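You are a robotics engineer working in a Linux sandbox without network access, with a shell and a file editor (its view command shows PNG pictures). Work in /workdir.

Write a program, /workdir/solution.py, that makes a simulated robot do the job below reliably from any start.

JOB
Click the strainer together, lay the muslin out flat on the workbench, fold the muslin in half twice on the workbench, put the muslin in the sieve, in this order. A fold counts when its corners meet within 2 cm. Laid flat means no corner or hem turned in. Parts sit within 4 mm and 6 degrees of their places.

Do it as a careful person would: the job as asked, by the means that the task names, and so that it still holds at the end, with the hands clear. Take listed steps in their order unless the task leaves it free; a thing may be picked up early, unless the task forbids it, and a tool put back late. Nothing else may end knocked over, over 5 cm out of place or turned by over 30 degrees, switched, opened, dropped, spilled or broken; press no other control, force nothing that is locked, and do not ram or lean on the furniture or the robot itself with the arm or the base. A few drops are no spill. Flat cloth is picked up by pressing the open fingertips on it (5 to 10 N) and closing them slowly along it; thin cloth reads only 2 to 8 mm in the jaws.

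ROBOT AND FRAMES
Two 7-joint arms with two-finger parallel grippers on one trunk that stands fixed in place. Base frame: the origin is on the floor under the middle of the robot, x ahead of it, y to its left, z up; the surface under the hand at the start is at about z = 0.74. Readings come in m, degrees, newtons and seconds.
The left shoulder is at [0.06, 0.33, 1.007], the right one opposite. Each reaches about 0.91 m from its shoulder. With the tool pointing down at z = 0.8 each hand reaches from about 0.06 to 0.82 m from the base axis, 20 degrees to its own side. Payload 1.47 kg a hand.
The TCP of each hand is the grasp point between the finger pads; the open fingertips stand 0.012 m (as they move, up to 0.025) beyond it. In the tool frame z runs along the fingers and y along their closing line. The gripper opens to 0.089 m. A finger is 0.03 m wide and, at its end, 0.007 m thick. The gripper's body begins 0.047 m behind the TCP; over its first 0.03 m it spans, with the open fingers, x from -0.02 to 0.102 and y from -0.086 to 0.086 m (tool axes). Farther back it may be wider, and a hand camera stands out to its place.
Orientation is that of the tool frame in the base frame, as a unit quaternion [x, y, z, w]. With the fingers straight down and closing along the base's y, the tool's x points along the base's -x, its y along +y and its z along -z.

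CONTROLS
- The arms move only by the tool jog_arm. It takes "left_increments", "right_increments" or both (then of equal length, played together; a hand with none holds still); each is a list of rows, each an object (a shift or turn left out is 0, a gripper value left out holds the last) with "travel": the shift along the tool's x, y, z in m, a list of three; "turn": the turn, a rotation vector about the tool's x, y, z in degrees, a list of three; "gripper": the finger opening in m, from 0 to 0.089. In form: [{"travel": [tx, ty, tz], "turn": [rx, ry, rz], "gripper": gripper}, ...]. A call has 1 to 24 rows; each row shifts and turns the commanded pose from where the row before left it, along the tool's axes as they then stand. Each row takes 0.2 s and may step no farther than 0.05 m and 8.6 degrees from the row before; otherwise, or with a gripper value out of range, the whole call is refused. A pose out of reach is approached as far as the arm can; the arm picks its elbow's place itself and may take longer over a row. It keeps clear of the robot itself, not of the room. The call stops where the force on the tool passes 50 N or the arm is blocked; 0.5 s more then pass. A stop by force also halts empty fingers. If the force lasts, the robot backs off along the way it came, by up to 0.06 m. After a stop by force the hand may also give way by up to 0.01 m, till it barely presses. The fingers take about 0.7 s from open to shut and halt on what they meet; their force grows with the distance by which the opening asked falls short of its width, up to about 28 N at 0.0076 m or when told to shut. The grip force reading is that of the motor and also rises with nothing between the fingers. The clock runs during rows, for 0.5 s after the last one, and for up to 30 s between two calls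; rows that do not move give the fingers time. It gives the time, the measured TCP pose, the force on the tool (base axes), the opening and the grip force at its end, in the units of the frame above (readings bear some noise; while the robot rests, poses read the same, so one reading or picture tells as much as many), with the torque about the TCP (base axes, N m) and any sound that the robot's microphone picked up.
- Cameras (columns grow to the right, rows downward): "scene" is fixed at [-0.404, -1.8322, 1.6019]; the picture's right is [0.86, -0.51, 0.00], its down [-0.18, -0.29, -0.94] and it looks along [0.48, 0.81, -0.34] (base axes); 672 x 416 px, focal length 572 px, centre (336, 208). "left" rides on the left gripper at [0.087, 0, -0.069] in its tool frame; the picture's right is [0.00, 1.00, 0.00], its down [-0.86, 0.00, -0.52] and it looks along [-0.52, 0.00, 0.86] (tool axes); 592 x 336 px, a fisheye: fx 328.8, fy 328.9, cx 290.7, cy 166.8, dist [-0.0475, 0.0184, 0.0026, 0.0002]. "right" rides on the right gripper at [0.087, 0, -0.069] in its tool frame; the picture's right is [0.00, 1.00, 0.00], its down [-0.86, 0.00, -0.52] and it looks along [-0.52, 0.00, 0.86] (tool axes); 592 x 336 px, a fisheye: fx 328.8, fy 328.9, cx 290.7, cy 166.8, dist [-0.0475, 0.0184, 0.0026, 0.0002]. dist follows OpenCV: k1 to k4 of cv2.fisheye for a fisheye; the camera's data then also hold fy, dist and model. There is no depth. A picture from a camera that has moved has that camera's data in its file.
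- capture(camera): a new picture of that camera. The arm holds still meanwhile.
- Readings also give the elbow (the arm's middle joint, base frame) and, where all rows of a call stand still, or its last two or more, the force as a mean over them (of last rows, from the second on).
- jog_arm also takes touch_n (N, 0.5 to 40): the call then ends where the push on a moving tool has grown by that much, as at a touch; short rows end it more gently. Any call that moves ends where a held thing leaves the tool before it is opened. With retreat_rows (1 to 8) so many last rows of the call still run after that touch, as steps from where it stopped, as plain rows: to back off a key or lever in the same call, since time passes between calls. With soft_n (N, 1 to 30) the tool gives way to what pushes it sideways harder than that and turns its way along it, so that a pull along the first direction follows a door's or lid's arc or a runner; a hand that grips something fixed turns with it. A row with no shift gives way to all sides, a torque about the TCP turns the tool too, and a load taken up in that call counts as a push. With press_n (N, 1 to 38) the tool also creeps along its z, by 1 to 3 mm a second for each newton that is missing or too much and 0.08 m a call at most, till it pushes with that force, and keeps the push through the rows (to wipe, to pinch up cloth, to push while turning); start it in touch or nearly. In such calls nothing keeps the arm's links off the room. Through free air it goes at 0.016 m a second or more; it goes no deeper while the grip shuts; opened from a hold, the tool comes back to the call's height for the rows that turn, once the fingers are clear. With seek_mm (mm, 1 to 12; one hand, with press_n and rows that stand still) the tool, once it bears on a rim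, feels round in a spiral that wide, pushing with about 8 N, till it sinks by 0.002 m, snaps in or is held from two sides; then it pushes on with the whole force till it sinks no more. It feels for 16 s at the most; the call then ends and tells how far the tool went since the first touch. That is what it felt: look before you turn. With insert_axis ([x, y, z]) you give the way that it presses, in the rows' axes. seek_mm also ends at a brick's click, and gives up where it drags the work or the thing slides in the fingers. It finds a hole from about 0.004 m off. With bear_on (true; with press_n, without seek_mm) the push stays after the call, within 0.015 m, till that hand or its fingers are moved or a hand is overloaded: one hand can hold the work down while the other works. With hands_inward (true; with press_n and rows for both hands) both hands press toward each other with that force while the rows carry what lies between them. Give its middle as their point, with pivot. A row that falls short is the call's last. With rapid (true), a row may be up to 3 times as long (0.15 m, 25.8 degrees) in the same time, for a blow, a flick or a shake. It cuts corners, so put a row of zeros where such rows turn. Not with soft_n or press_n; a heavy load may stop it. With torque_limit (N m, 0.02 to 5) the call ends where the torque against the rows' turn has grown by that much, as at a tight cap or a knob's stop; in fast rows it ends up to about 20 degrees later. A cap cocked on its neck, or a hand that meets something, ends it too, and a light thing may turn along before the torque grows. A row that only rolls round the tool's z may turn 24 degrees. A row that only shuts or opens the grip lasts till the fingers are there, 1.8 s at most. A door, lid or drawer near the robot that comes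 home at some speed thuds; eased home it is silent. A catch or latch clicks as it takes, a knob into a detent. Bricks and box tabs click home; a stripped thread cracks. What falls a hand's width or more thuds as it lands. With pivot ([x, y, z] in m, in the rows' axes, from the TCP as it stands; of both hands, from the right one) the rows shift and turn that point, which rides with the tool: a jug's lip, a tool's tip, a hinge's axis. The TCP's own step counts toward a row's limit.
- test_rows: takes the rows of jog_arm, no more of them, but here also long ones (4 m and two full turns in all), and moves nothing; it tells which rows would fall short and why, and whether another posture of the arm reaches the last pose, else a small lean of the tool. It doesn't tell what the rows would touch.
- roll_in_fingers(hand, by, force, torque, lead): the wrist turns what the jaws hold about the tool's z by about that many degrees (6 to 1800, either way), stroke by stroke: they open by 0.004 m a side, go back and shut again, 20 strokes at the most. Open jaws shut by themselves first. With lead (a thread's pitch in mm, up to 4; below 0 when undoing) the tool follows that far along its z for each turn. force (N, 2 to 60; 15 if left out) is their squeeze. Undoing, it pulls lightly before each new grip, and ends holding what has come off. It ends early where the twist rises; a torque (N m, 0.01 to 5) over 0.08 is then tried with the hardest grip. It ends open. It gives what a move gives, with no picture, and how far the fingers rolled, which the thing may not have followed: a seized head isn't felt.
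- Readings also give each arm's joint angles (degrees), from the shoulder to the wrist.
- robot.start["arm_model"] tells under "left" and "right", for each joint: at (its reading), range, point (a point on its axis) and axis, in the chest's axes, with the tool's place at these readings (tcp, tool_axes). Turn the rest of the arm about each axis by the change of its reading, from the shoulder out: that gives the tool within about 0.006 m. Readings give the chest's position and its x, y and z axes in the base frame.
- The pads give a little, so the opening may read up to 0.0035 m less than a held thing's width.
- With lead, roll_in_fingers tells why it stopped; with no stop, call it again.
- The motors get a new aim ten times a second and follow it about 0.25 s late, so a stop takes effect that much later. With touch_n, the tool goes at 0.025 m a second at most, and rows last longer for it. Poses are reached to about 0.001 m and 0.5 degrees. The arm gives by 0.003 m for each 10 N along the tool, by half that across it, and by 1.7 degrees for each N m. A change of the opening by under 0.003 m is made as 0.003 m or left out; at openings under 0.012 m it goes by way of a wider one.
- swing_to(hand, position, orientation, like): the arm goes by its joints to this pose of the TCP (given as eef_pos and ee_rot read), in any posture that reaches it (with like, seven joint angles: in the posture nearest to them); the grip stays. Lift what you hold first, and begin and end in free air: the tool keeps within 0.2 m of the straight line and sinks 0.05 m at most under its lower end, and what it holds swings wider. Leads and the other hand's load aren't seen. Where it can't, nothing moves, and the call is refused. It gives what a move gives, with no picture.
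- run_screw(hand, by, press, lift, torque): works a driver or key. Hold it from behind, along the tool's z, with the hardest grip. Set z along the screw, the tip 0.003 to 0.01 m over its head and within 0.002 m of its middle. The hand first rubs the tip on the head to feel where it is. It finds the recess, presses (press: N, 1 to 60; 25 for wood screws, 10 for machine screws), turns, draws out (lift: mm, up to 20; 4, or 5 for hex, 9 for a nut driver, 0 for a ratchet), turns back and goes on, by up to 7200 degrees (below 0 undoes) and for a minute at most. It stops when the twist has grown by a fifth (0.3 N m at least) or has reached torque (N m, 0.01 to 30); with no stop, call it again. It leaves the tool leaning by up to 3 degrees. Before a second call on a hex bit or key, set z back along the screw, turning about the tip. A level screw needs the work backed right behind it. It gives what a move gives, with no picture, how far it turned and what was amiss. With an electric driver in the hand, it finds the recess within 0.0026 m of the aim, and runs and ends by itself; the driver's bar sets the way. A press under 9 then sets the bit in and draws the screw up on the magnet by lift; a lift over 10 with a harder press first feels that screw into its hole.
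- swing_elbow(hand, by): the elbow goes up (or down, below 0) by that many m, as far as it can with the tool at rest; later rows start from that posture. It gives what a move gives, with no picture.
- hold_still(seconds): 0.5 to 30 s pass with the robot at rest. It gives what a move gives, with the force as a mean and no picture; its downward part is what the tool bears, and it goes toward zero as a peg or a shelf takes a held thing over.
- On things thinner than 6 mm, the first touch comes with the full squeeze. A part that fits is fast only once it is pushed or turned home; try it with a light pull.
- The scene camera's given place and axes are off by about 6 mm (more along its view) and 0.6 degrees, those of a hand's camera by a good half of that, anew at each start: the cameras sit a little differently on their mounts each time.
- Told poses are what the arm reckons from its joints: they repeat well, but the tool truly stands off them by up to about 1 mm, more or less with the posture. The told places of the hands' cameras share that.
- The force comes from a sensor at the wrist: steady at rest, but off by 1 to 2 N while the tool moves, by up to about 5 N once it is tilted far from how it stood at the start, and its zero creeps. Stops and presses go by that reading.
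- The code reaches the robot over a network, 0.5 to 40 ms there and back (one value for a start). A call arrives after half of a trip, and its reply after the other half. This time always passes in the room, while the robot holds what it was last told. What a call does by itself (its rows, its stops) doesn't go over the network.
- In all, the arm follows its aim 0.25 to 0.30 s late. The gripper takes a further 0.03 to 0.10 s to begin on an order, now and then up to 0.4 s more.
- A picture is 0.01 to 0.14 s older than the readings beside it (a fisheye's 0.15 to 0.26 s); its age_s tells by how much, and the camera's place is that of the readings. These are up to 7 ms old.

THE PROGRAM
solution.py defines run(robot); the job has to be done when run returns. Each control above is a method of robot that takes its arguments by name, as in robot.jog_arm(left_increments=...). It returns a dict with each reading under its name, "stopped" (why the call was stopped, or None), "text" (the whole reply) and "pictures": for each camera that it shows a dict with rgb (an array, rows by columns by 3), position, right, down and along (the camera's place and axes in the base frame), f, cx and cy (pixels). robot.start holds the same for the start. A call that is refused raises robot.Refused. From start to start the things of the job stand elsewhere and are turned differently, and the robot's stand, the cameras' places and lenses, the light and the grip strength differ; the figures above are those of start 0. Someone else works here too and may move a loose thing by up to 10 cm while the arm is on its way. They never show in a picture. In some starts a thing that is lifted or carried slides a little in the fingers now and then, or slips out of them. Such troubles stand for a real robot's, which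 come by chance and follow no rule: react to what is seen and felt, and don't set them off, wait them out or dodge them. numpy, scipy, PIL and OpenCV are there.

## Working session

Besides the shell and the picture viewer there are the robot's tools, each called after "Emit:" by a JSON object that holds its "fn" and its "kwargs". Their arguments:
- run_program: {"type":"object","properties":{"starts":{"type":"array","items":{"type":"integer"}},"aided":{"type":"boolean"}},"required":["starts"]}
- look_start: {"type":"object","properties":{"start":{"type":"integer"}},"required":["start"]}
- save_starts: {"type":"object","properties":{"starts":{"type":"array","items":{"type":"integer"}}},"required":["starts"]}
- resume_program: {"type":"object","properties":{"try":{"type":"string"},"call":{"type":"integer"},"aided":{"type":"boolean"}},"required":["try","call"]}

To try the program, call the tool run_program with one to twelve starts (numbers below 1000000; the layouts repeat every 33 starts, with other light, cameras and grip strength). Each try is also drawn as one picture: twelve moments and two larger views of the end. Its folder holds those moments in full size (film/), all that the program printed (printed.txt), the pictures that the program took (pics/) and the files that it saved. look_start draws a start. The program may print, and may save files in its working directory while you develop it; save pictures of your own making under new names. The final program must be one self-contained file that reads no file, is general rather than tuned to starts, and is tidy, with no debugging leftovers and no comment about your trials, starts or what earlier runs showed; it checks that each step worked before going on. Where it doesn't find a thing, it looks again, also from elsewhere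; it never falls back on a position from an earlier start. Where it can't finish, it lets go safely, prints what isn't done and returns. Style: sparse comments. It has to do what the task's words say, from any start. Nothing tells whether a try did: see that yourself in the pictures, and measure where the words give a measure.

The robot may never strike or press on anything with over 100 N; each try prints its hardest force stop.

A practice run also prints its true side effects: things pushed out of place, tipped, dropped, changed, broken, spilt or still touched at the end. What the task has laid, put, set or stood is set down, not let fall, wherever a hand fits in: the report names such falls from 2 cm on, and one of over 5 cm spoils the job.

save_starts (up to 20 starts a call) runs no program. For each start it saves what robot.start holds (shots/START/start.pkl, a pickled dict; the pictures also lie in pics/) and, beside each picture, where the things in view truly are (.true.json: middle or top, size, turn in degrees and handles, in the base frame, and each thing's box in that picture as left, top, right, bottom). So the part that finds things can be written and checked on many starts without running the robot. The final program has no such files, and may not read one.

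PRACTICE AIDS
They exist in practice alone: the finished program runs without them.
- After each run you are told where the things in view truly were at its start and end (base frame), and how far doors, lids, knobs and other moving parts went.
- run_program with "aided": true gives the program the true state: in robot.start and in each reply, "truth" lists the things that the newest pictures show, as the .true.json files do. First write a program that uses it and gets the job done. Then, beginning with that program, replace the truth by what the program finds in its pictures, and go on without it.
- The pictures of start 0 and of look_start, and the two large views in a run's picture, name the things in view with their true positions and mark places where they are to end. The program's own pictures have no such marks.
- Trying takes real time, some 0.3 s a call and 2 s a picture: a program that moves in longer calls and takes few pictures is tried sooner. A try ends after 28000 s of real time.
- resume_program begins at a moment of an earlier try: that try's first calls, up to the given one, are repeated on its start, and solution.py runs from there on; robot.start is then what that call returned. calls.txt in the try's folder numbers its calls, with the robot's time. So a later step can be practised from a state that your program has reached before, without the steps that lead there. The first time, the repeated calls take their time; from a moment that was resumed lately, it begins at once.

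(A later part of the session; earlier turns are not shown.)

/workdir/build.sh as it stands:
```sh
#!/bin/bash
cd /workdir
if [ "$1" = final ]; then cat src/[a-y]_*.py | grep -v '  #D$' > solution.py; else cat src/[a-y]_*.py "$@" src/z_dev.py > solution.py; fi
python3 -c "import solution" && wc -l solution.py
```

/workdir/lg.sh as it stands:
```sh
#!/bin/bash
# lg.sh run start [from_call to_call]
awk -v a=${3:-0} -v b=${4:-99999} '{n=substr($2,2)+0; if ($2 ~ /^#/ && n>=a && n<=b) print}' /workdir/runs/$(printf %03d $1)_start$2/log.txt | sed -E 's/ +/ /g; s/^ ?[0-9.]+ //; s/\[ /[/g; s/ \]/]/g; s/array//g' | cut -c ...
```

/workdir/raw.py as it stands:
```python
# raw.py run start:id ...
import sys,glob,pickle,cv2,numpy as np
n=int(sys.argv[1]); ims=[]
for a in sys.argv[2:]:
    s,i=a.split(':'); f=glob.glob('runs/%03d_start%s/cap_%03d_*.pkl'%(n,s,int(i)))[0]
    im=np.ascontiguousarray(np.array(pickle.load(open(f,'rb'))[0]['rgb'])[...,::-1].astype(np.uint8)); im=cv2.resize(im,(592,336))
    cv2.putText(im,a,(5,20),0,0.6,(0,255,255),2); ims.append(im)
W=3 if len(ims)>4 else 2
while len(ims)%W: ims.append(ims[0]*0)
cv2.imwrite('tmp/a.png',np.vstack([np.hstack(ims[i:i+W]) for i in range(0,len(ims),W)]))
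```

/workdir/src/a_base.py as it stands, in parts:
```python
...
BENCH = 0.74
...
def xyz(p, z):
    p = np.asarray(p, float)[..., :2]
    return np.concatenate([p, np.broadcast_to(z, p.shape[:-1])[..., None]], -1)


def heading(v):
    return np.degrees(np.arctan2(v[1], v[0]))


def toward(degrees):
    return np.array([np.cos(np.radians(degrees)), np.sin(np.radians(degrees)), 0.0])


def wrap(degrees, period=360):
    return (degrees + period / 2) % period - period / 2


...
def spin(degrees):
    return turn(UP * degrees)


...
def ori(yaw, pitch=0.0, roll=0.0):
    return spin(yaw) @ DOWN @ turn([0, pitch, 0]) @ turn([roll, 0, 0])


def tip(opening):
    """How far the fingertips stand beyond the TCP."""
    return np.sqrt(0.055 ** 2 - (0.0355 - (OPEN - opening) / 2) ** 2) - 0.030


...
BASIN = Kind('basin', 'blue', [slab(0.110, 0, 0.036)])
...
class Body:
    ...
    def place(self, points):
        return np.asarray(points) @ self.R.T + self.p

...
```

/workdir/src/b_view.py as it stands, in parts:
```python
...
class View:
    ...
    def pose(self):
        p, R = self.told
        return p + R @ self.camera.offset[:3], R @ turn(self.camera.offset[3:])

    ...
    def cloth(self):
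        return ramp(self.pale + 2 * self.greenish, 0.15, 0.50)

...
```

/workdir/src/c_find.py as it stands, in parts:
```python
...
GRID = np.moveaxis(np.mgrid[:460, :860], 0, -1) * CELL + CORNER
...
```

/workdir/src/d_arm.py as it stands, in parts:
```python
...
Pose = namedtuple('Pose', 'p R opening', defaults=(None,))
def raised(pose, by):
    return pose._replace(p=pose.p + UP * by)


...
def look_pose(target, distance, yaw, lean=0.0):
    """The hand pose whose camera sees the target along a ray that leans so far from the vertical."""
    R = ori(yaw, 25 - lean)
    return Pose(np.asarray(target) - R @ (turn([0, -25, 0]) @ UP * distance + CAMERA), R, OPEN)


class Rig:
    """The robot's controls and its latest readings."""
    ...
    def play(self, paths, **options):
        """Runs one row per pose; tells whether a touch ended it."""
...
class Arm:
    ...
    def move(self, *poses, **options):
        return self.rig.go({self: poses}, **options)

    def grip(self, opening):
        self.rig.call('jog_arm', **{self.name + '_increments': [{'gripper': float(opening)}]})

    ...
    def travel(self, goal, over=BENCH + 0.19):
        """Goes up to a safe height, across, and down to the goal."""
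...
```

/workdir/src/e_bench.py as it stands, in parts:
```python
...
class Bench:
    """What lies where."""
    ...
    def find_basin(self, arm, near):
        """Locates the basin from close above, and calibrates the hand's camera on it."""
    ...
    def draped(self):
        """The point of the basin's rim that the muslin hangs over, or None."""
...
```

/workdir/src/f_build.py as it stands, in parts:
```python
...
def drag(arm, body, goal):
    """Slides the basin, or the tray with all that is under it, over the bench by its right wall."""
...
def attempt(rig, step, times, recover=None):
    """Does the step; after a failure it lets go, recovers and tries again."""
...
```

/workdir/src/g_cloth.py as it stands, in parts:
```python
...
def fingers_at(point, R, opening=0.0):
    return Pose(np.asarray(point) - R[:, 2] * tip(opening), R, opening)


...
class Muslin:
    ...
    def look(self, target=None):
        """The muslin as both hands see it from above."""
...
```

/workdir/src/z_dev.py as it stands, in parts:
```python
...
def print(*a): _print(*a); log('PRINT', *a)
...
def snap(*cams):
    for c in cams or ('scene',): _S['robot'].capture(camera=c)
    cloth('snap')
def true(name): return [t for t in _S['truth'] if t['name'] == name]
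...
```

View /workdir/tmp/a.png

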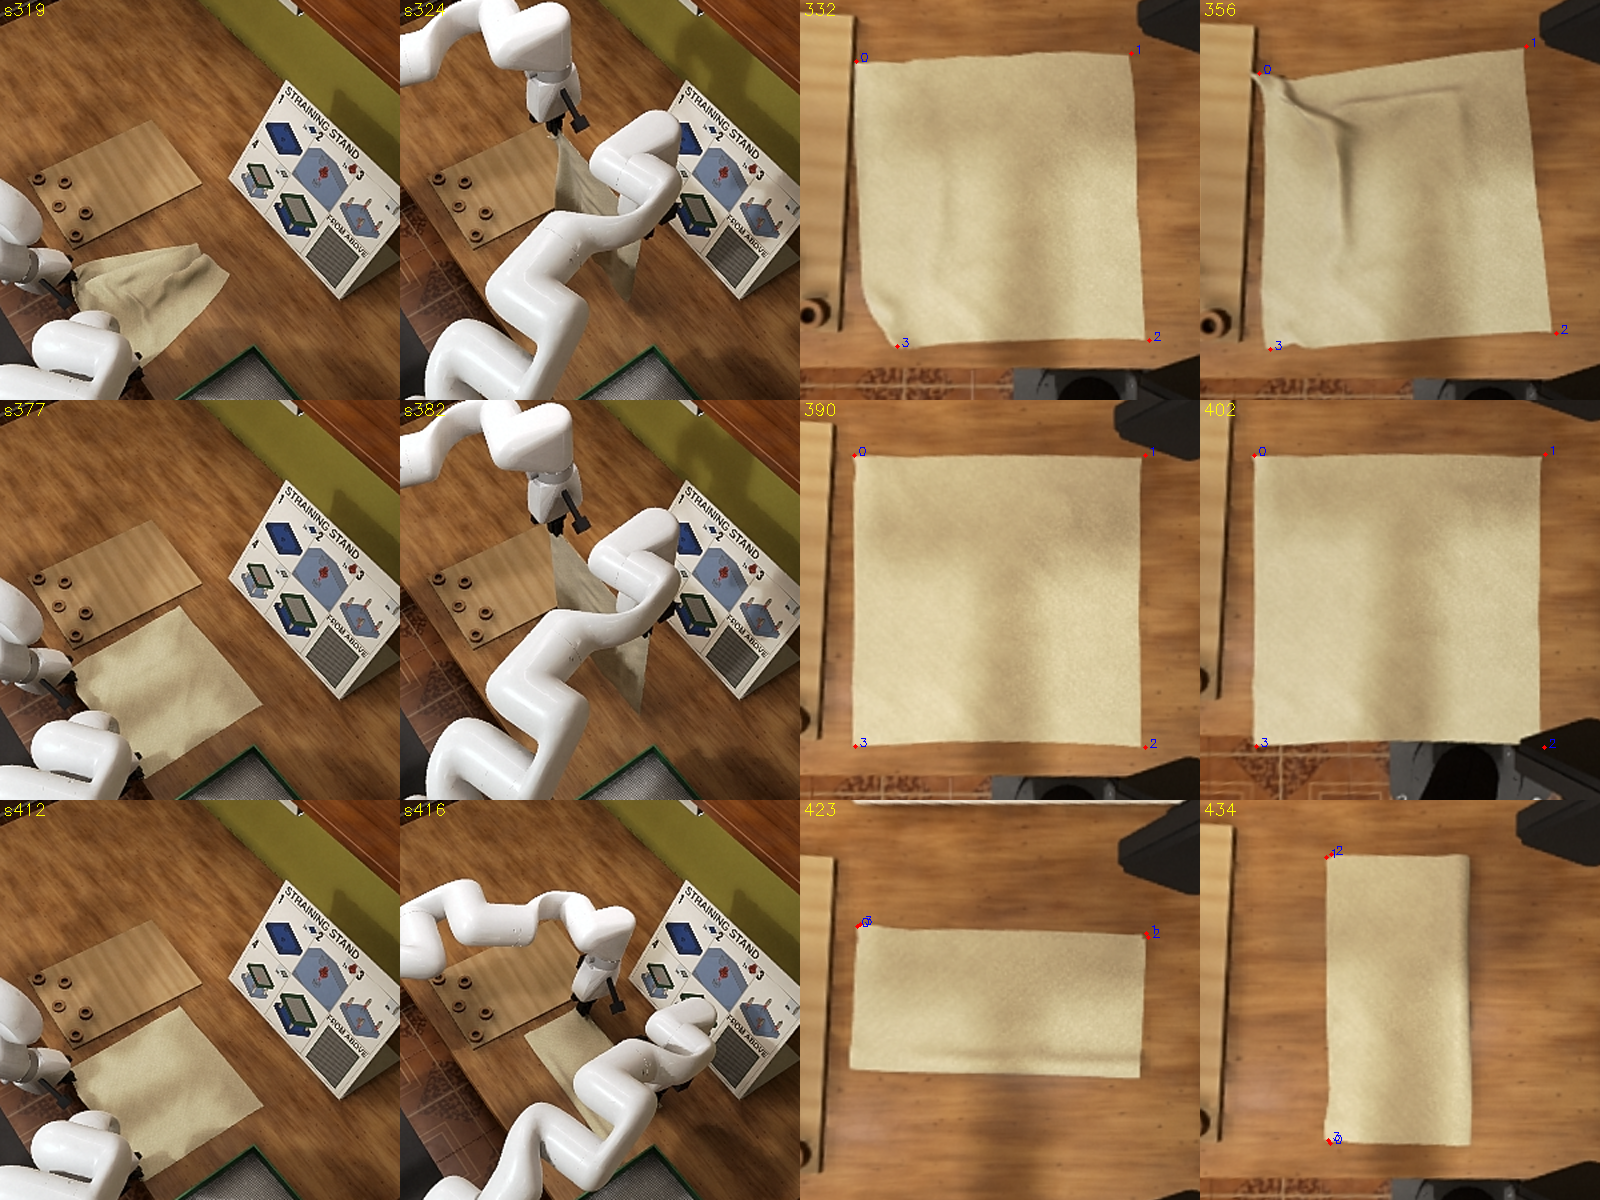

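```bash
cd /workdir; cat > x9.py <<'E'
TIPZ, OPENING, LIFTS, AWAY, PRE = 0.012, 0.07, (0.03, 0.045, 0.06), 0.02, 0.0
def run(robot):
    rig = Rig(robot); bench = Bench(rig); arm = rig.right
    for a in rig.right, rig.left: attempt(rig, a.unwind, 2)
    bench.find_basin(arm, np.array([0.46, -0.27]))
    bench.heap = GRID[..., 0] > bench.basin.p[0] + 0.13
    for height in LIFTS:
        if (point := bench.draped()) is None: break
        if PRE and height == LIFTS[0]:
            goal = Body(BASIN, bench.basin.p - [PRE, 0, 0], bench.basin.R)
            drag(arm, bench.basin, goal); bench.find_basin(arm, goal.p); p2 = bench.draped(); cloth('pre', point, p2)
            point = point - [PRE, 0, 0] if p2 is None else p2
        arm.look(look_pose(point, 0.19, 180, -35)); snap('right')
        away = heading(point - bench.basin.p)
        away -= wrap(away - bench.basin.yaw, 90)
        hold = Pose(xyz(point + toward(away) * 0.028, BENCH + TIPZ + tip(0)), ori(180 + wrap(away, 180)))
        arm.travel(raised(hold, 0.06)._replace(opening=OPENING)); snap('right')
        arm.move(hold, step=0.005, touch_n=6); snap('right')
        arm.move(*[arm.pose._replace(opening=opening) for opening in np.r_[np.linspace(OPENING, 0, 8), 0, 0]])
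        print(point, arm.opening)
        aside = Pose(hold.p + toward(away) * AWAY, hold.R)
        arm.move(raised(hold, height), step=0.01); snap('right')
        arm.move(raised(aside, height), raised(aside, 0.008), step=0.01)
        arm.grip(0.03)
        arm.move(raised(aside, 0.08))
        arm.look(look_pose(point, 0.19, 180, -10)); snap('right')
        bench.find_basin(arm, bench.basin.p)
    print(bench.draped(), cloth('end'))
E
cat > v9.sh <<'E'
#!/bin/bash
n=$((10#$(ls runs | tail -1 | cut -c1-3))); a=""
for d in runs/$(printf %03d $n)_*; do s=${d##*start}; a="$a $(./lg.sh $n $s | awk -v s=$s '/CLOTH snap/{print s ":" substr($1,2)}' | head -${N:-6})"; done
python3 raw.py $n $a
E
chmod +x v9.sh; ./build.sh x9.py
```

```text
1955 solution.py
```

Emit:
{"fn": "run_program", "kwargs": {"starts": [168,184], "aided": true}}

```text
start 168: the program ran to its end; ended at 62 s after 45 calls; force stops 0; side effects: none; picture: runs/075_start168/film.png
truly, at the start (base frame, m): catch basin middle [0.479, -0.273, 0.758], turned -87.0 degrees; mesh tray middle [0.651, 0.402, 0.773], turned 78.0 degrees; drain plug middle [0.355, 0.357, 0.757], turned -61.0 degrees; stand leg middle [0.456, 0.464, 0.79], turned 0.0 degrees; stand leg middle [0.359, 0.22, 0.781], turned 165.0 degrees; stand leg middle [0.51, 0.236, 0.79], turned 153.0 degrees; stand leg middle [0.356, 0.44, 0.751], turned -93.0 degrees; muslin middle [0.71, -0.287, 0.761], its own corners [[0.803, -0.225, 0.741], [0.767, -0.337, 0.741], [0.716, -0.436, 0.758], [0.587, -0.213, 0.766]], 34% lying open; workbench top [0.73, 0.3, 0.74], turned -90.0 degrees; sieve top [0.651, 0.402, 0.767], turned 78.0 degrees; strainer board middle [0.576, 0.352, 0.751], turned -94.0 degrees
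truly, at the end (base frame, m): catch basin middle [0.478, -0.273, 0.758], turned -87.0 degrees; mesh tray middle [0.651, 0.402, 0.773], turned 78.0 degrees; drain plug middle [0.355, 0.357, 0.757], turned -61.0 degrees; stand leg middle [0.456, 0.464, 0.79], turned 0.0 degrees; stand leg middle [0.359, 0.22, 0.781], turned 165.0 degrees; stand leg middle [0.51, 0.236, 0.79], turned 153.0 degrees; stand leg middle [0.356, 0.44, 0.751], turned -93.0 degrees; muslin middle [0.708, -0.286, 0.76], its own corners [[0.803, -0.224, 0.741], [0.767, -0.337, 0.741], [0.716, -0.437, 0.757], [0.586, -0.206, 0.777]], 34% lying open; workbench top [0.73, 0.3, 0.74], turned -90.0 degrees; sieve top [0.651, 0.402, 0.767], turned 78.0 degrees; strainer board middle [0.576, 0.352, 0.751], turned -94.0 degrees
[ 0.5797 -0.2349  0.776 ] 0.0
None [[ 0.803 -0.224  0.741]
 [ 0.767 -0.337  0.741]
 [ 0.716 -0.437  0.757]
 [ 0.586 -0.206  0.777]]

start 184: the program ran to its end; ended at 83 s after 45 calls; force stops 0; side effects: none; picture: runs/075_start184/film.png
truly, at the start (base frame, m): catch basin middle [0.48, -0.321, 0.758], turned -89.0 degrees; mesh tray middle [0.645, 0.272, 0.773], turned -98.0 degrees; drain plug middle [0.361, 0.417, 0.757], turned -50.0 degrees; stand leg middle [0.444, 0.417, 0.79], turned -126.0 degrees; stand leg middle [0.453, 0.331, 0.79], turned 116.0 degrees; stand leg middle [0.442, 0.167, 0.781], turned -161.0 degrees; stand leg middle [0.4, 0.255, 0.79], turned -88.0 degrees; muslin middle [0.711, -0.337, 0.761], its own corners [[0.803, -0.274, 0.741], [0.767, -0.387, 0.741], [0.716, -0.485, 0.761], [0.59, -0.268, 0.756]], 33% lying open; workbench top [0.73, 0.25, 0.74], turned -90.0 degrees; sieve top [0.645, 0.272, 0.767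], turned -98.0 degrees; strainer board middle [0.562, 0.322, 0.751], turned -93.0 degrees
truly, at the end (base frame, m): catch basin middle [0.48, -0.322, 0.758], turned -89.0 degrees; mesh tray middle [0.645, 0.272, 0.773], turned -98.0 degrees; drain plug middle [0.361, 0.417, 0.757], turned -50.0 degrees; stand leg middle [0.444, 0.417, 0.79], turned -126.0 degrees; stand leg middle [0.453, 0.331, 0.79], turned 116.0 degrees; stand leg middle [0.442, 0.167, 0.781], turned -161.0 degrees; stand leg middle [0.4, 0.255, 0.79], turned -88.0 degrees; muslin middle [0.712, -0.338, 0.759], its own corners [[0.804, -0.273, 0.741], [0.767, -0.387, 0.741], [0.701, -0.492, 0.753], [0.593, -0.277, 0.748]], 31% lying open; workbench top [0.73, 0.25, 0.74], turned -90.0 degrees; sieve top [0.645, 0.272, 0.767], turned -98.0 degrees; strainer board middle [0.562, 0.322, 0.751], turned -93.0 degrees
[ 0.5805 -0.3271  0.776 ] 0.0019
None [[ 0.804 -0.273  0.741]
 [ 0.767 -0.387  0.741]
 [ 0.701 -0.492  0.753]
 [ 0.593 -0.277  0.748]]
```

```bash
cd /workdir; N=6 ./v9.sh
```

```text
(no output)
```

View /workdir/tmp/a.png

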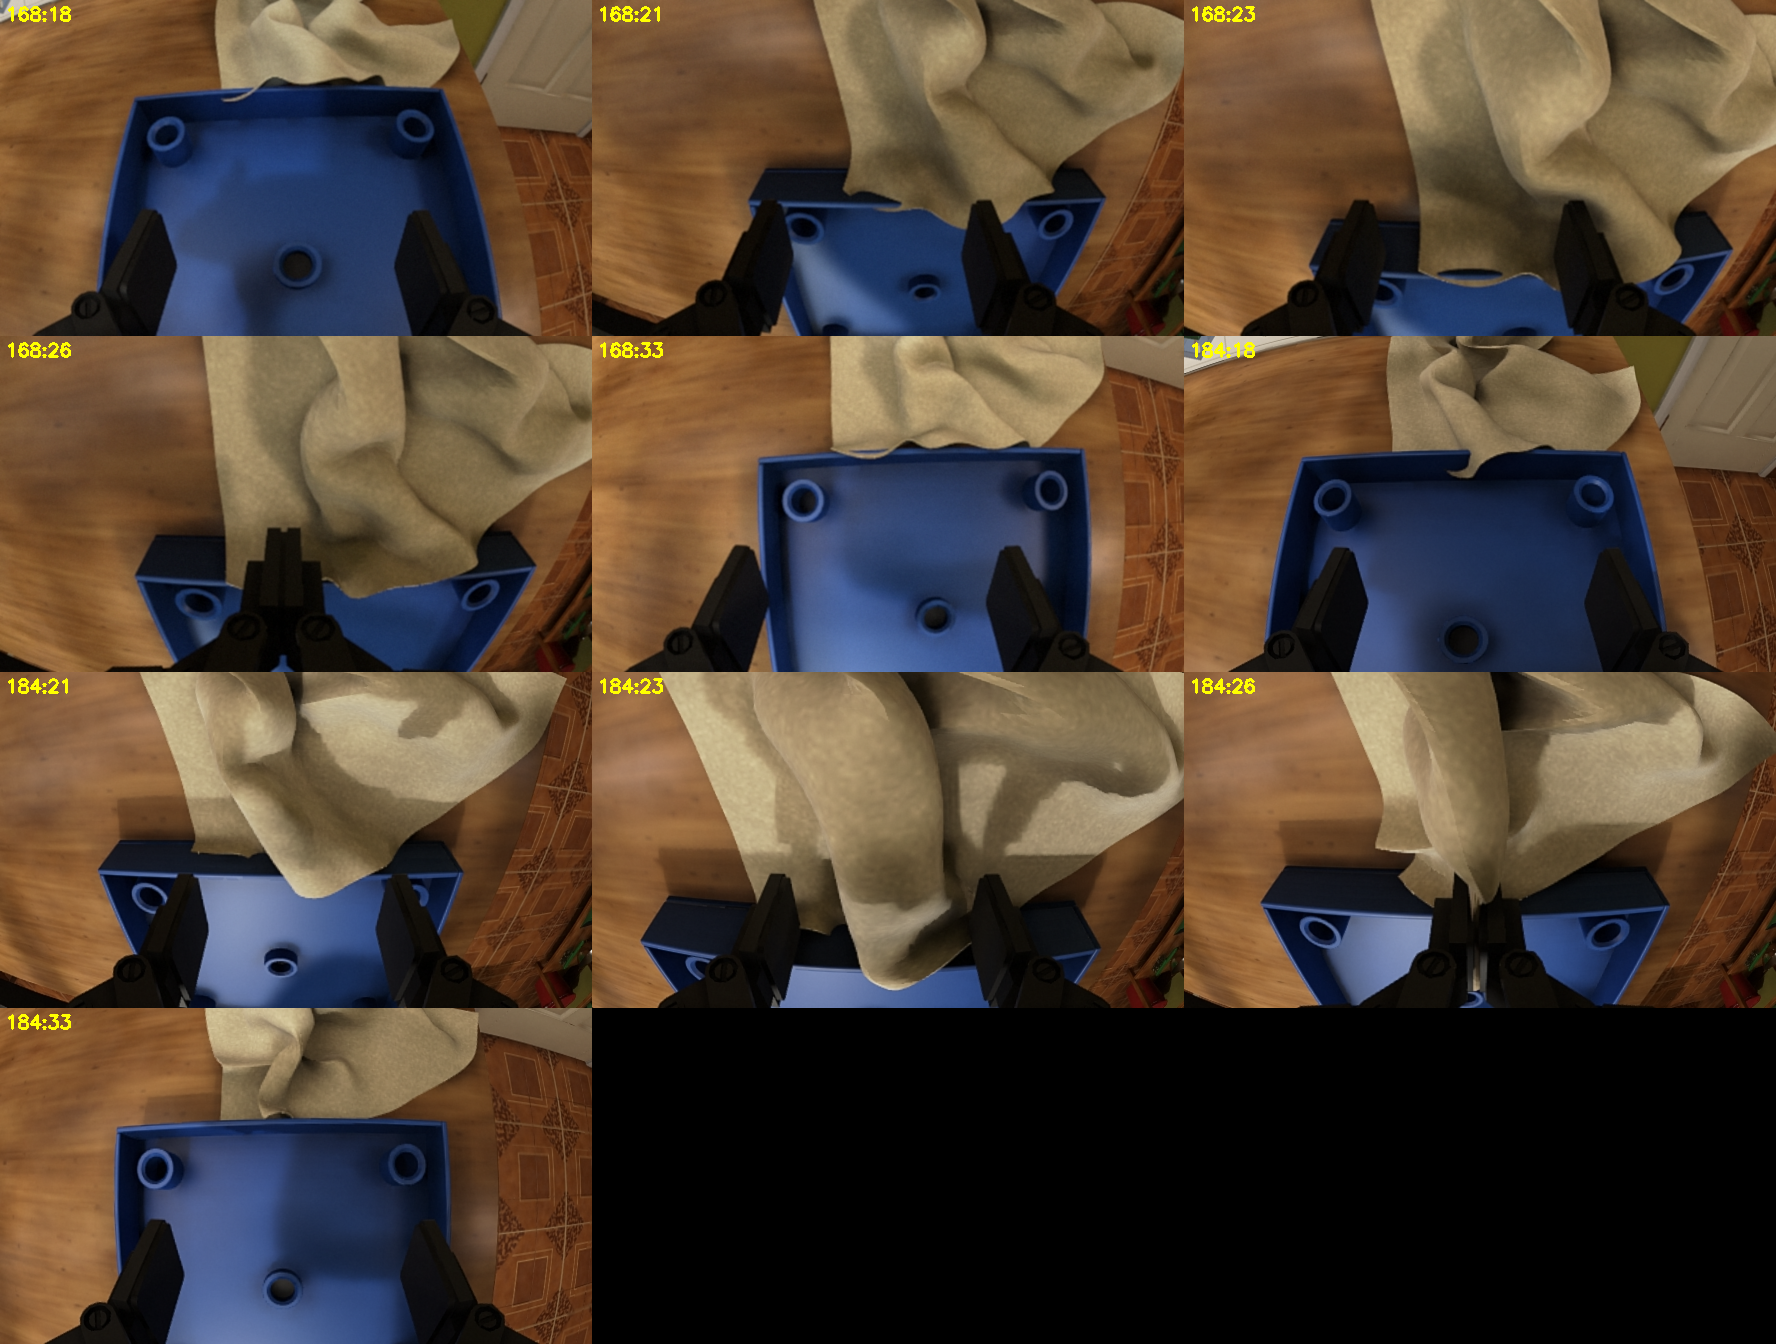

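```bash
cd /workdir; cat > x9.py <<'E'
OPENING, LIFTS, AWAY, SHIFT = 0.05, (0.032, 0.045, 0.06), 0.02, 0.02
def run(robot):
    rig = Rig(robot); bench = Bench(rig); arm = rig.right
    for a in rig.right, rig.left: attempt(rig, a.unwind, 2)
    bench.find_basin(arm, np.array([0.46, -0.27]))
    bench.heap = GRID[..., 0] > bench.basin.p[0] + 0.13
    for height in LIFTS:
        if (point := bench.draped()) is None: break
        away = heading(point - bench.basin.p)
        away -= wrap(away - bench.basin.yaw, 90)
        point[1] += np.clip(true('muslin')[0]['centre'][1] - point[1], -SHIFT, SHIFT)
        hold = fingers_at(xyz(point + toward(away) * 0.028, BENCH), ori(180 + wrap(away, 180)), OPENING)
        arm.travel(raised(hold, 0.06))
        arm.move(raised(hold, -0.004), step=0.004, touch_n=3); snap('right')
        rig.play({arm: [arm.pose._replace(opening=OPENING * c) for c in np.r_[1, 1, np.linspace(1, 0, 13), 0, 0]]}, press_n=6)
        print(point, arm.opening); snap('right')
        hold = arm.pose
        aside = Pose(hold.p + toward(away) * AWAY, hold.R)
        arm.move(raised(hold, height), step=0.01); snap('right')
        arm.move(raised(aside, height), raised(aside, 0.01), step=0.01); snap('right')
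        arm.grip(0.03)
        arm.move(raised(aside, 0.08))
        arm.look(look_pose(point, 0.19, 180, -10)); snap('right')
        bench.find_basin(arm, bench.basin.p)
    print(bench.draped(), cloth('end'))
    drag(arm, bench.basin, Body(BASIN, (0.465, 0, BENCH), np.eye(3))); arm.look(look_pose((0.68, -0.27, BENCH), 0.36, 180, -10)); snap('right')
E
./build.sh x9.py
```

```text
1953 solution.py
```

Emit:
{"fn": "run_program", "kwargs": {"starts": [168,184], "aided": true}}

```text
start 168: the program ran to its end; ended at 121 s after 81 calls; force stops 0; side effects: none; picture: runs/076_start168/film.png
truly, at the start (base frame, m): catch basin middle [0.479, -0.273, 0.758], turned -87.0 degrees; mesh tray middle [0.651, 0.402, 0.773], turned 78.0 degrees; drain plug middle [0.355, 0.357, 0.757], turned -61.0 degrees; stand leg middle [0.456, 0.464, 0.79], turned 0.0 degrees; stand leg middle [0.359, 0.22, 0.781], turned 165.0 degrees; stand leg middle [0.51, 0.236, 0.79], turned 153.0 degrees; stand leg middle [0.356, 0.44, 0.751], turned -93.0 degrees; muslin middle [0.71, -0.287, 0.761], its own corners [[0.803, -0.225, 0.741], [0.767, -0.337, 0.741], [0.716, -0.436, 0.758], [0.587, -0.213, 0.766]], 34% lying open; workbench top [0.73, 0.3, 0.74], turned -90.0 degrees; sieve top [0.651, 0.402, 0.767], turned 78.0 degrees; strainer board middle [0.576, 0.352, 0.751], turned -94.0 degrees
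truly, at the end (base frame, m): catch basin middle [0.467, 0.0, 0.758], turned -90.0 degrees; mesh tray middle [0.651, 0.402, 0.773], turned 78.0 degrees; drain plug middle [0.355, 0.357, 0.757], turned -61.0 degrees; stand leg middle [0.456, 0.464, 0.79], turned 0.0 degrees; stand leg middle [0.359, 0.22, 0.781], turned 165.0 degrees; stand leg middle [0.51, 0.236, 0.79], turned 153.0 degrees; stand leg middle [0.356, 0.44, 0.751], turned -93.0 degrees; muslin middle [0.709, -0.284, 0.76], its own corners [[0.805, -0.223, 0.741], [0.767, -0.337, 0.741], [0.661, -0.433, 0.769], [0.592, -0.251, 0.743]], 29% lying open; workbench top [0.73, 0.3, 0.74], turned -90.0 degrees; sieve top [0.651, 0.402, 0.767], turned 78.0 degrees; strainer board middle [0.576, 0.352, 0.751], turned -94.0 degrees
[ 0.5799 -0.2554  0.776 ] 0.002
[ 0.58   -0.2671  0.776 ] 0.0028
None [[ 0.805 -0.223  0.741]
 [ 0.767 -0.337  0.741]
 [ 0.661 -0.433  0.769]
 [ 0.592 -0.251  0.743]]

start 184: the program ran to its end; ended at 83 s after 54 calls; force stops 0; side effects: none; picture: runs/076_start184/film.png
truly, at the start (base frame, m): catch basin middle [0.48, -0.321, 0.758], turned -89.0 degrees; mesh tray middle [0.645, 0.272, 0.773], turned -98.0 degrees; drain plug middle [0.361, 0.417, 0.757], turned -50.0 degrees; stand leg middle [0.444, 0.417, 0.79], turned -126.0 degrees; stand leg middle [0.453, 0.331, 0.79], turned 116.0 degrees; stand leg middle [0.442, 0.167, 0.781], turned -161.0 degrees; stand leg middle [0.4, 0.255, 0.79], turned -88.0 degrees; muslin middle [0.711, -0.337, 0.761], its own corners [[0.803, -0.274, 0.741], [0.767, -0.387, 0.741], [0.716, -0.485, 0.761], [0.59, -0.268, 0.756]], 33% lying open; workbench top [0.73, 0.25, 0.74], turned -90.0 degrees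; sieve top [0.645, 0.272, 0.767], turned -98.0 degrees; strainer board middle [0.562, 0.322, 0.751], turned -93.0 degrees
truly, at the end (base frame, m): catch basin middle [0.467, 0.001, 0.758], turned -90.0 degrees; mesh tray middle [0.645, 0.272, 0.773], turned -98.0 degrees; drain plug middle [0.361, 0.417, 0.757], turned -50.0 degrees; stand leg middle [0.444, 0.417, 0.79], turned -126.0 degrees; stand leg middle [0.453, 0.331, 0.79], turned 116.0 degrees; stand leg middle [0.442, 0.167, 0.781], turned -161.0 degrees; stand leg middle [0.4, 0.255, 0.79], turned -88.0 degrees; muslin middle [0.676, -0.26, 0.755], its own corners [[0.808, -0.278, 0.741], [0.77, -0.386, 0.741], [0.503, -0.361, 0.741], [0.612, -0.091, 0.747]], 48% lying open; workbench top [0.73, 0.25, 0.74], turned -90.0 degrees; sieve top [0.645, 0.272, 0.767], turned -98.0 degrees; strainer board middle [0.562, 0.322, 0.751], turned -93.0 degrees; strainer leaflet middle [0.899, -0.042, 0.873], turned -90.0 degrees
[ 0.5805 -0.337   0.776 ] 0.0072
None [[ 0.805 -0.272  0.741]
 [ 0.767 -0.387  0.741]
 [ 0.7   -0.484  0.768]
 [ 0.608 -0.291  0.748]]
```

```bash
cd /workdir; N=6 ./v9.sh; python3 -c "
import cv2; a=cv2.imread('tmp/a.png'); cv2.imwrite('tmp/a.png',cv2.resize(a,None,fx=.75,fy=.75,interpolation=cv2.INTER_AREA))"
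```

```text
(no output)
```

View /workdir/tmp/a.png

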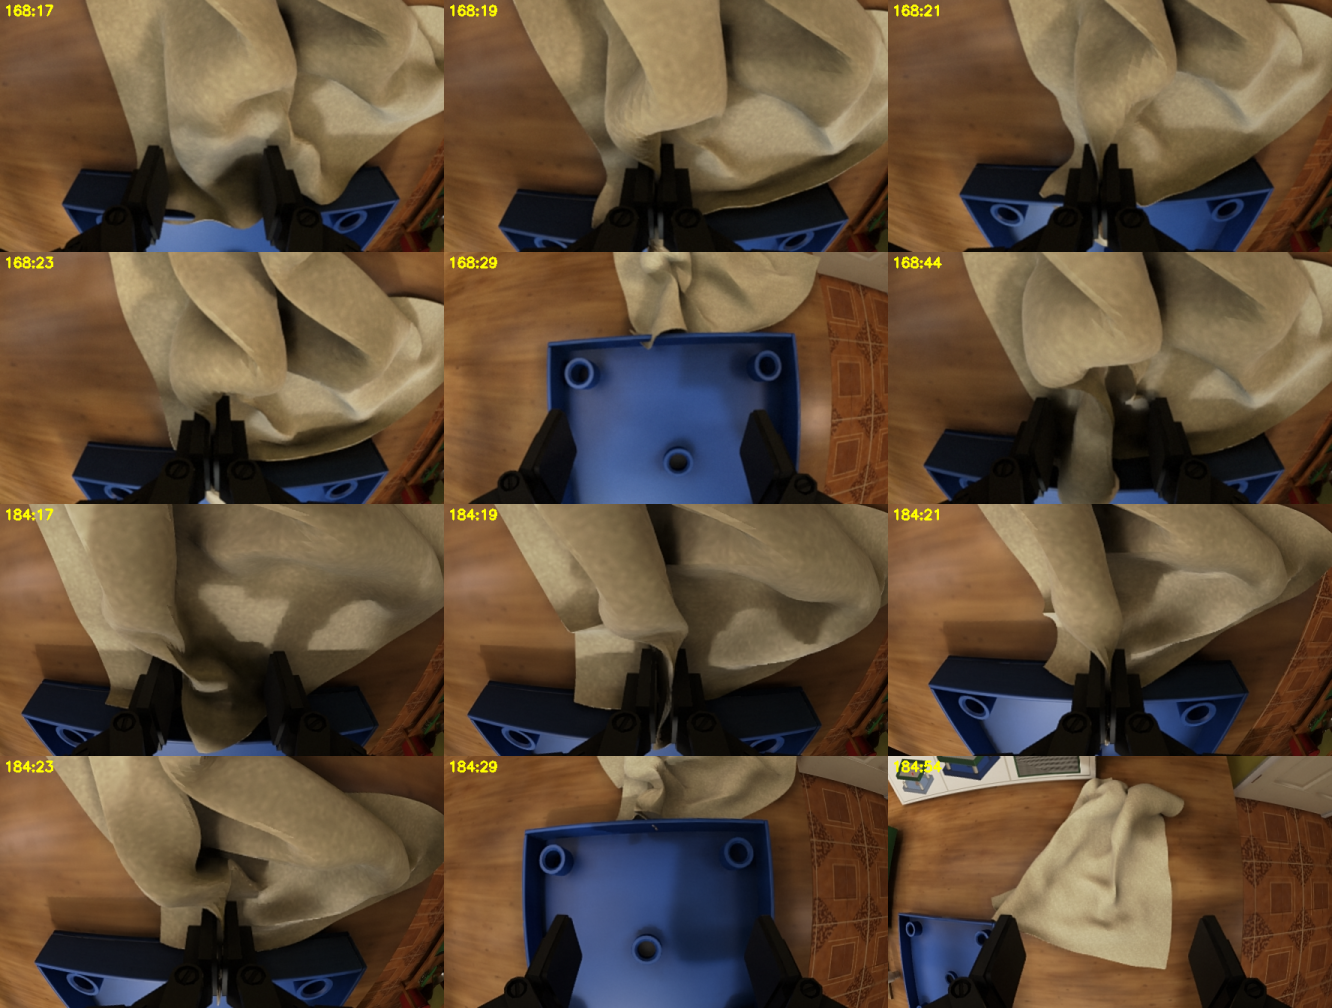

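```bash
cd /workdir; cat > x9.py <<'E'
def run(robot):
    rig = Rig(robot); bench = Bench(rig); arm = rig.right
    for a in rig.right, rig.left: attempt(rig, a.unwind, 2)
    bench.find_basin(arm, np.array([0.46, -0.27]))
    bench.heap = GRID[..., 0] > bench.basin.p[0] + 0.13
    for _ in range(2):
        if (point := bench.draped()) is None: break
        yaw = wrap(bench.basin.yaw, 90)
        frame = Body(BASIN, bench.basin.p, spin(yaw))
        y = np.clip((point - frame.p) @ frame.R[:, 1], -0.05, 0.05)
        way = [fingers_at(frame.place([x, y, z]), ori(yaw - 90, 0, -30), 0.085)
               for x, z in ((0.085, 0.08), (0.085, 0.013), (0.108, 0.013), (0.108, 0.040), (0.122, 0.042), (0.122, 0.10))]
        arm.travel(way[0])
        for pose in way[1:5]:
            print(arm.move(pose, step=0.004, touch_n=8), end=' '); snap('right')
        arm.move(way[5])
        arm.look(look_pose(point, 0.19, 180, -10)); snap('right')
        bench.find_basin(arm, bench.basin.p)
    print(bench.draped(), cloth('end'))
    drag(arm, bench.basin, Body(BASIN, (0.465, 0, BENCH), np.eye(3))); arm.look(look_pose((0.68, -0.27, BENCH), 0.36, 180, -10)); snap('right')
E
sed -i "s/, end=' ')/)/" x9.py; ./build.sh x9.py
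```

```text
1947 solution.py
```

Emit:
{"fn": "run_program", "kwargs": {"starts": [168,184], "aided": true}}

```text
start 168: the program ran to its end; ended at 107 s after 79 calls; force stops 0; side effects: none; picture: runs/077_start168/film.png
truly, at the start (base frame, m): catch basin middle [0.479, -0.273, 0.758], turned -87.0 degrees; mesh tray middle [0.651, 0.402, 0.773], turned 78.0 degrees; drain plug middle [0.355, 0.357, 0.757], turned -61.0 degrees; stand leg middle [0.456, 0.464, 0.79], turned 0.0 degrees; stand leg middle [0.359, 0.22, 0.781], turned 165.0 degrees; stand leg middle [0.51, 0.236, 0.79], turned 153.0 degrees; stand leg middle [0.356, 0.44, 0.751], turned -93.0 degrees; muslin middle [0.71, -0.287, 0.761], its own corners [[0.803, -0.225, 0.741], [0.767, -0.337, 0.741], [0.716, -0.436, 0.758], [0.587, -0.213, 0.766]], 34% lying open; workbench top [0.73, 0.3, 0.74], turned -90.0 degrees; sieve top [0.651, 0.402, 0.767], turned 78.0 degrees; strainer board middle [0.576, 0.352, 0.751], turned -94.0 degrees
truly, at the end (base frame, m): catch basin middle [0.465, 0.0, 0.758], turned -90.0 degrees; mesh tray middle [0.651, 0.402, 0.773], turned 78.0 degrees; drain plug middle [0.355, 0.357, 0.757], turned -61.0 degrees; stand leg middle [0.456, 0.464, 0.79], turned 0.0 degrees; stand leg middle [0.359, 0.22, 0.781], turned 165.0 degrees; stand leg middle [0.51, 0.236, 0.79], turned 153.0 degrees; stand leg middle [0.356, 0.44, 0.751], turned -93.0 degrees; muslin middle [0.688, -0.243, 0.757], its own corners [[0.803, -0.224, 0.741], [0.773, -0.336, 0.741], [0.551, -0.382, 0.754], [0.578, -0.082, 0.743]], 49% lying open; workbench top [0.73, 0.3, 0.74], turned -90.0 degrees; sieve top [0.651, 0.402, 0.767], turned 78.0 degrees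; strainer board middle [0.576, 0.352, 0.751], turned -94.0 degrees
True
True
False
False
True
True
False
False
[ 0.6387 -0.2337  0.776 ] [[ 0.803 -0.225  0.741]
 [ 0.767 -0.337  0.741]
 [ 0.718 -0.439  0.745]
 [ 0.646 -0.216  0.772]]

start 184: the program ran to its end; ended at 108 s after 79 calls; force stops 0; side effects: none; picture: runs/077_start184/film.png
truly, at the start (base frame, m): catch basin middle [0.48, -0.321, 0.758], turned -89.0 degrees; mesh tray middle [0.645, 0.272, 0.773], turned -98.0 degrees; drain plug middle [0.361, 0.417, 0.757], turned -50.0 degrees; stand leg middle [0.444, 0.417, 0.79], turned -126.0 degrees; stand leg middle [0.453, 0.331, 0.79], turned 116.0 degrees; stand leg middle [0.442, 0.167, 0.781], turned -161.0 degrees; stand leg middle [0.4, 0.255, 0.79], turned -88.0 degrees; muslin middle [0.711, -0.337, 0.761], its own corners [[0.803, -0.274, 0.741], [0.767, -0.387, 0.741], [0.716, -0.485, 0.761], [0.59, -0.268, 0.756]], 33% lying open; workbench top [0.73, 0.25, 0.74], turned -90.0 degrees; sieve top [0.645, 0.272, 0.767], turned -98.0 degrees; strainer board middle [0.562, 0.322, 0.751], turned -93.0 degrees
truly, at the end (base frame, m): catch basin middle [0.465, 0.0, 0.758], turned -90.0 degrees; mesh tray middle [0.645, 0.272, 0.773], turned -98.0 degrees; drain plug middle [0.361, 0.417, 0.757], turned -50.0 degrees; stand leg middle [0.444, 0.417, 0.79], turned -126.0 degrees; stand leg middle [0.453, 0.331, 0.79], turned 116.0 degrees; stand leg middle [0.442, 0.167, 0.781], turned -161.0 degrees; stand leg middle [0.4, 0.255, 0.79], turned -88.0 degrees; muslin middle [0.676, -0.252, 0.754], its own corners [[0.801, -0.269, 0.741], [0.772, -0.385, 0.741], [0.491, -0.339, 0.741], [0.611, -0.071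, 0.741]], 54% lying open; workbench top [0.73, 0.25, 0.74], turned -90.0 degrees; sieve top [0.645, 0.272, 0.767], turned -98.0 degrees; strainer board middle [0.562, 0.322, 0.751], turned -93.0 degrees; strainer leaflet middle [0.899, -0.042, 0.873], turned -90.0 degrees
True
True
False
False
False
False
False
False
[ 0.6323 -0.3245  0.776 ] [[ 0.804 -0.274  0.741]
 [ 0.767 -0.387  0.741]
 [ 0.723 -0.486  0.744]
 [ 0.643 -0.265  0.757]]
```

```bash
cd /workdir; N=6 ./v9.sh; python3 -c "
import cv2; a=cv2.imread('tmp/a.png'); cv2.imwrite('tmp/a.png',cv2.resize(a,None,fx=.75,fy=.75,interpolation=cv2.INTER_AREA))"
```

```text
(no output)
```

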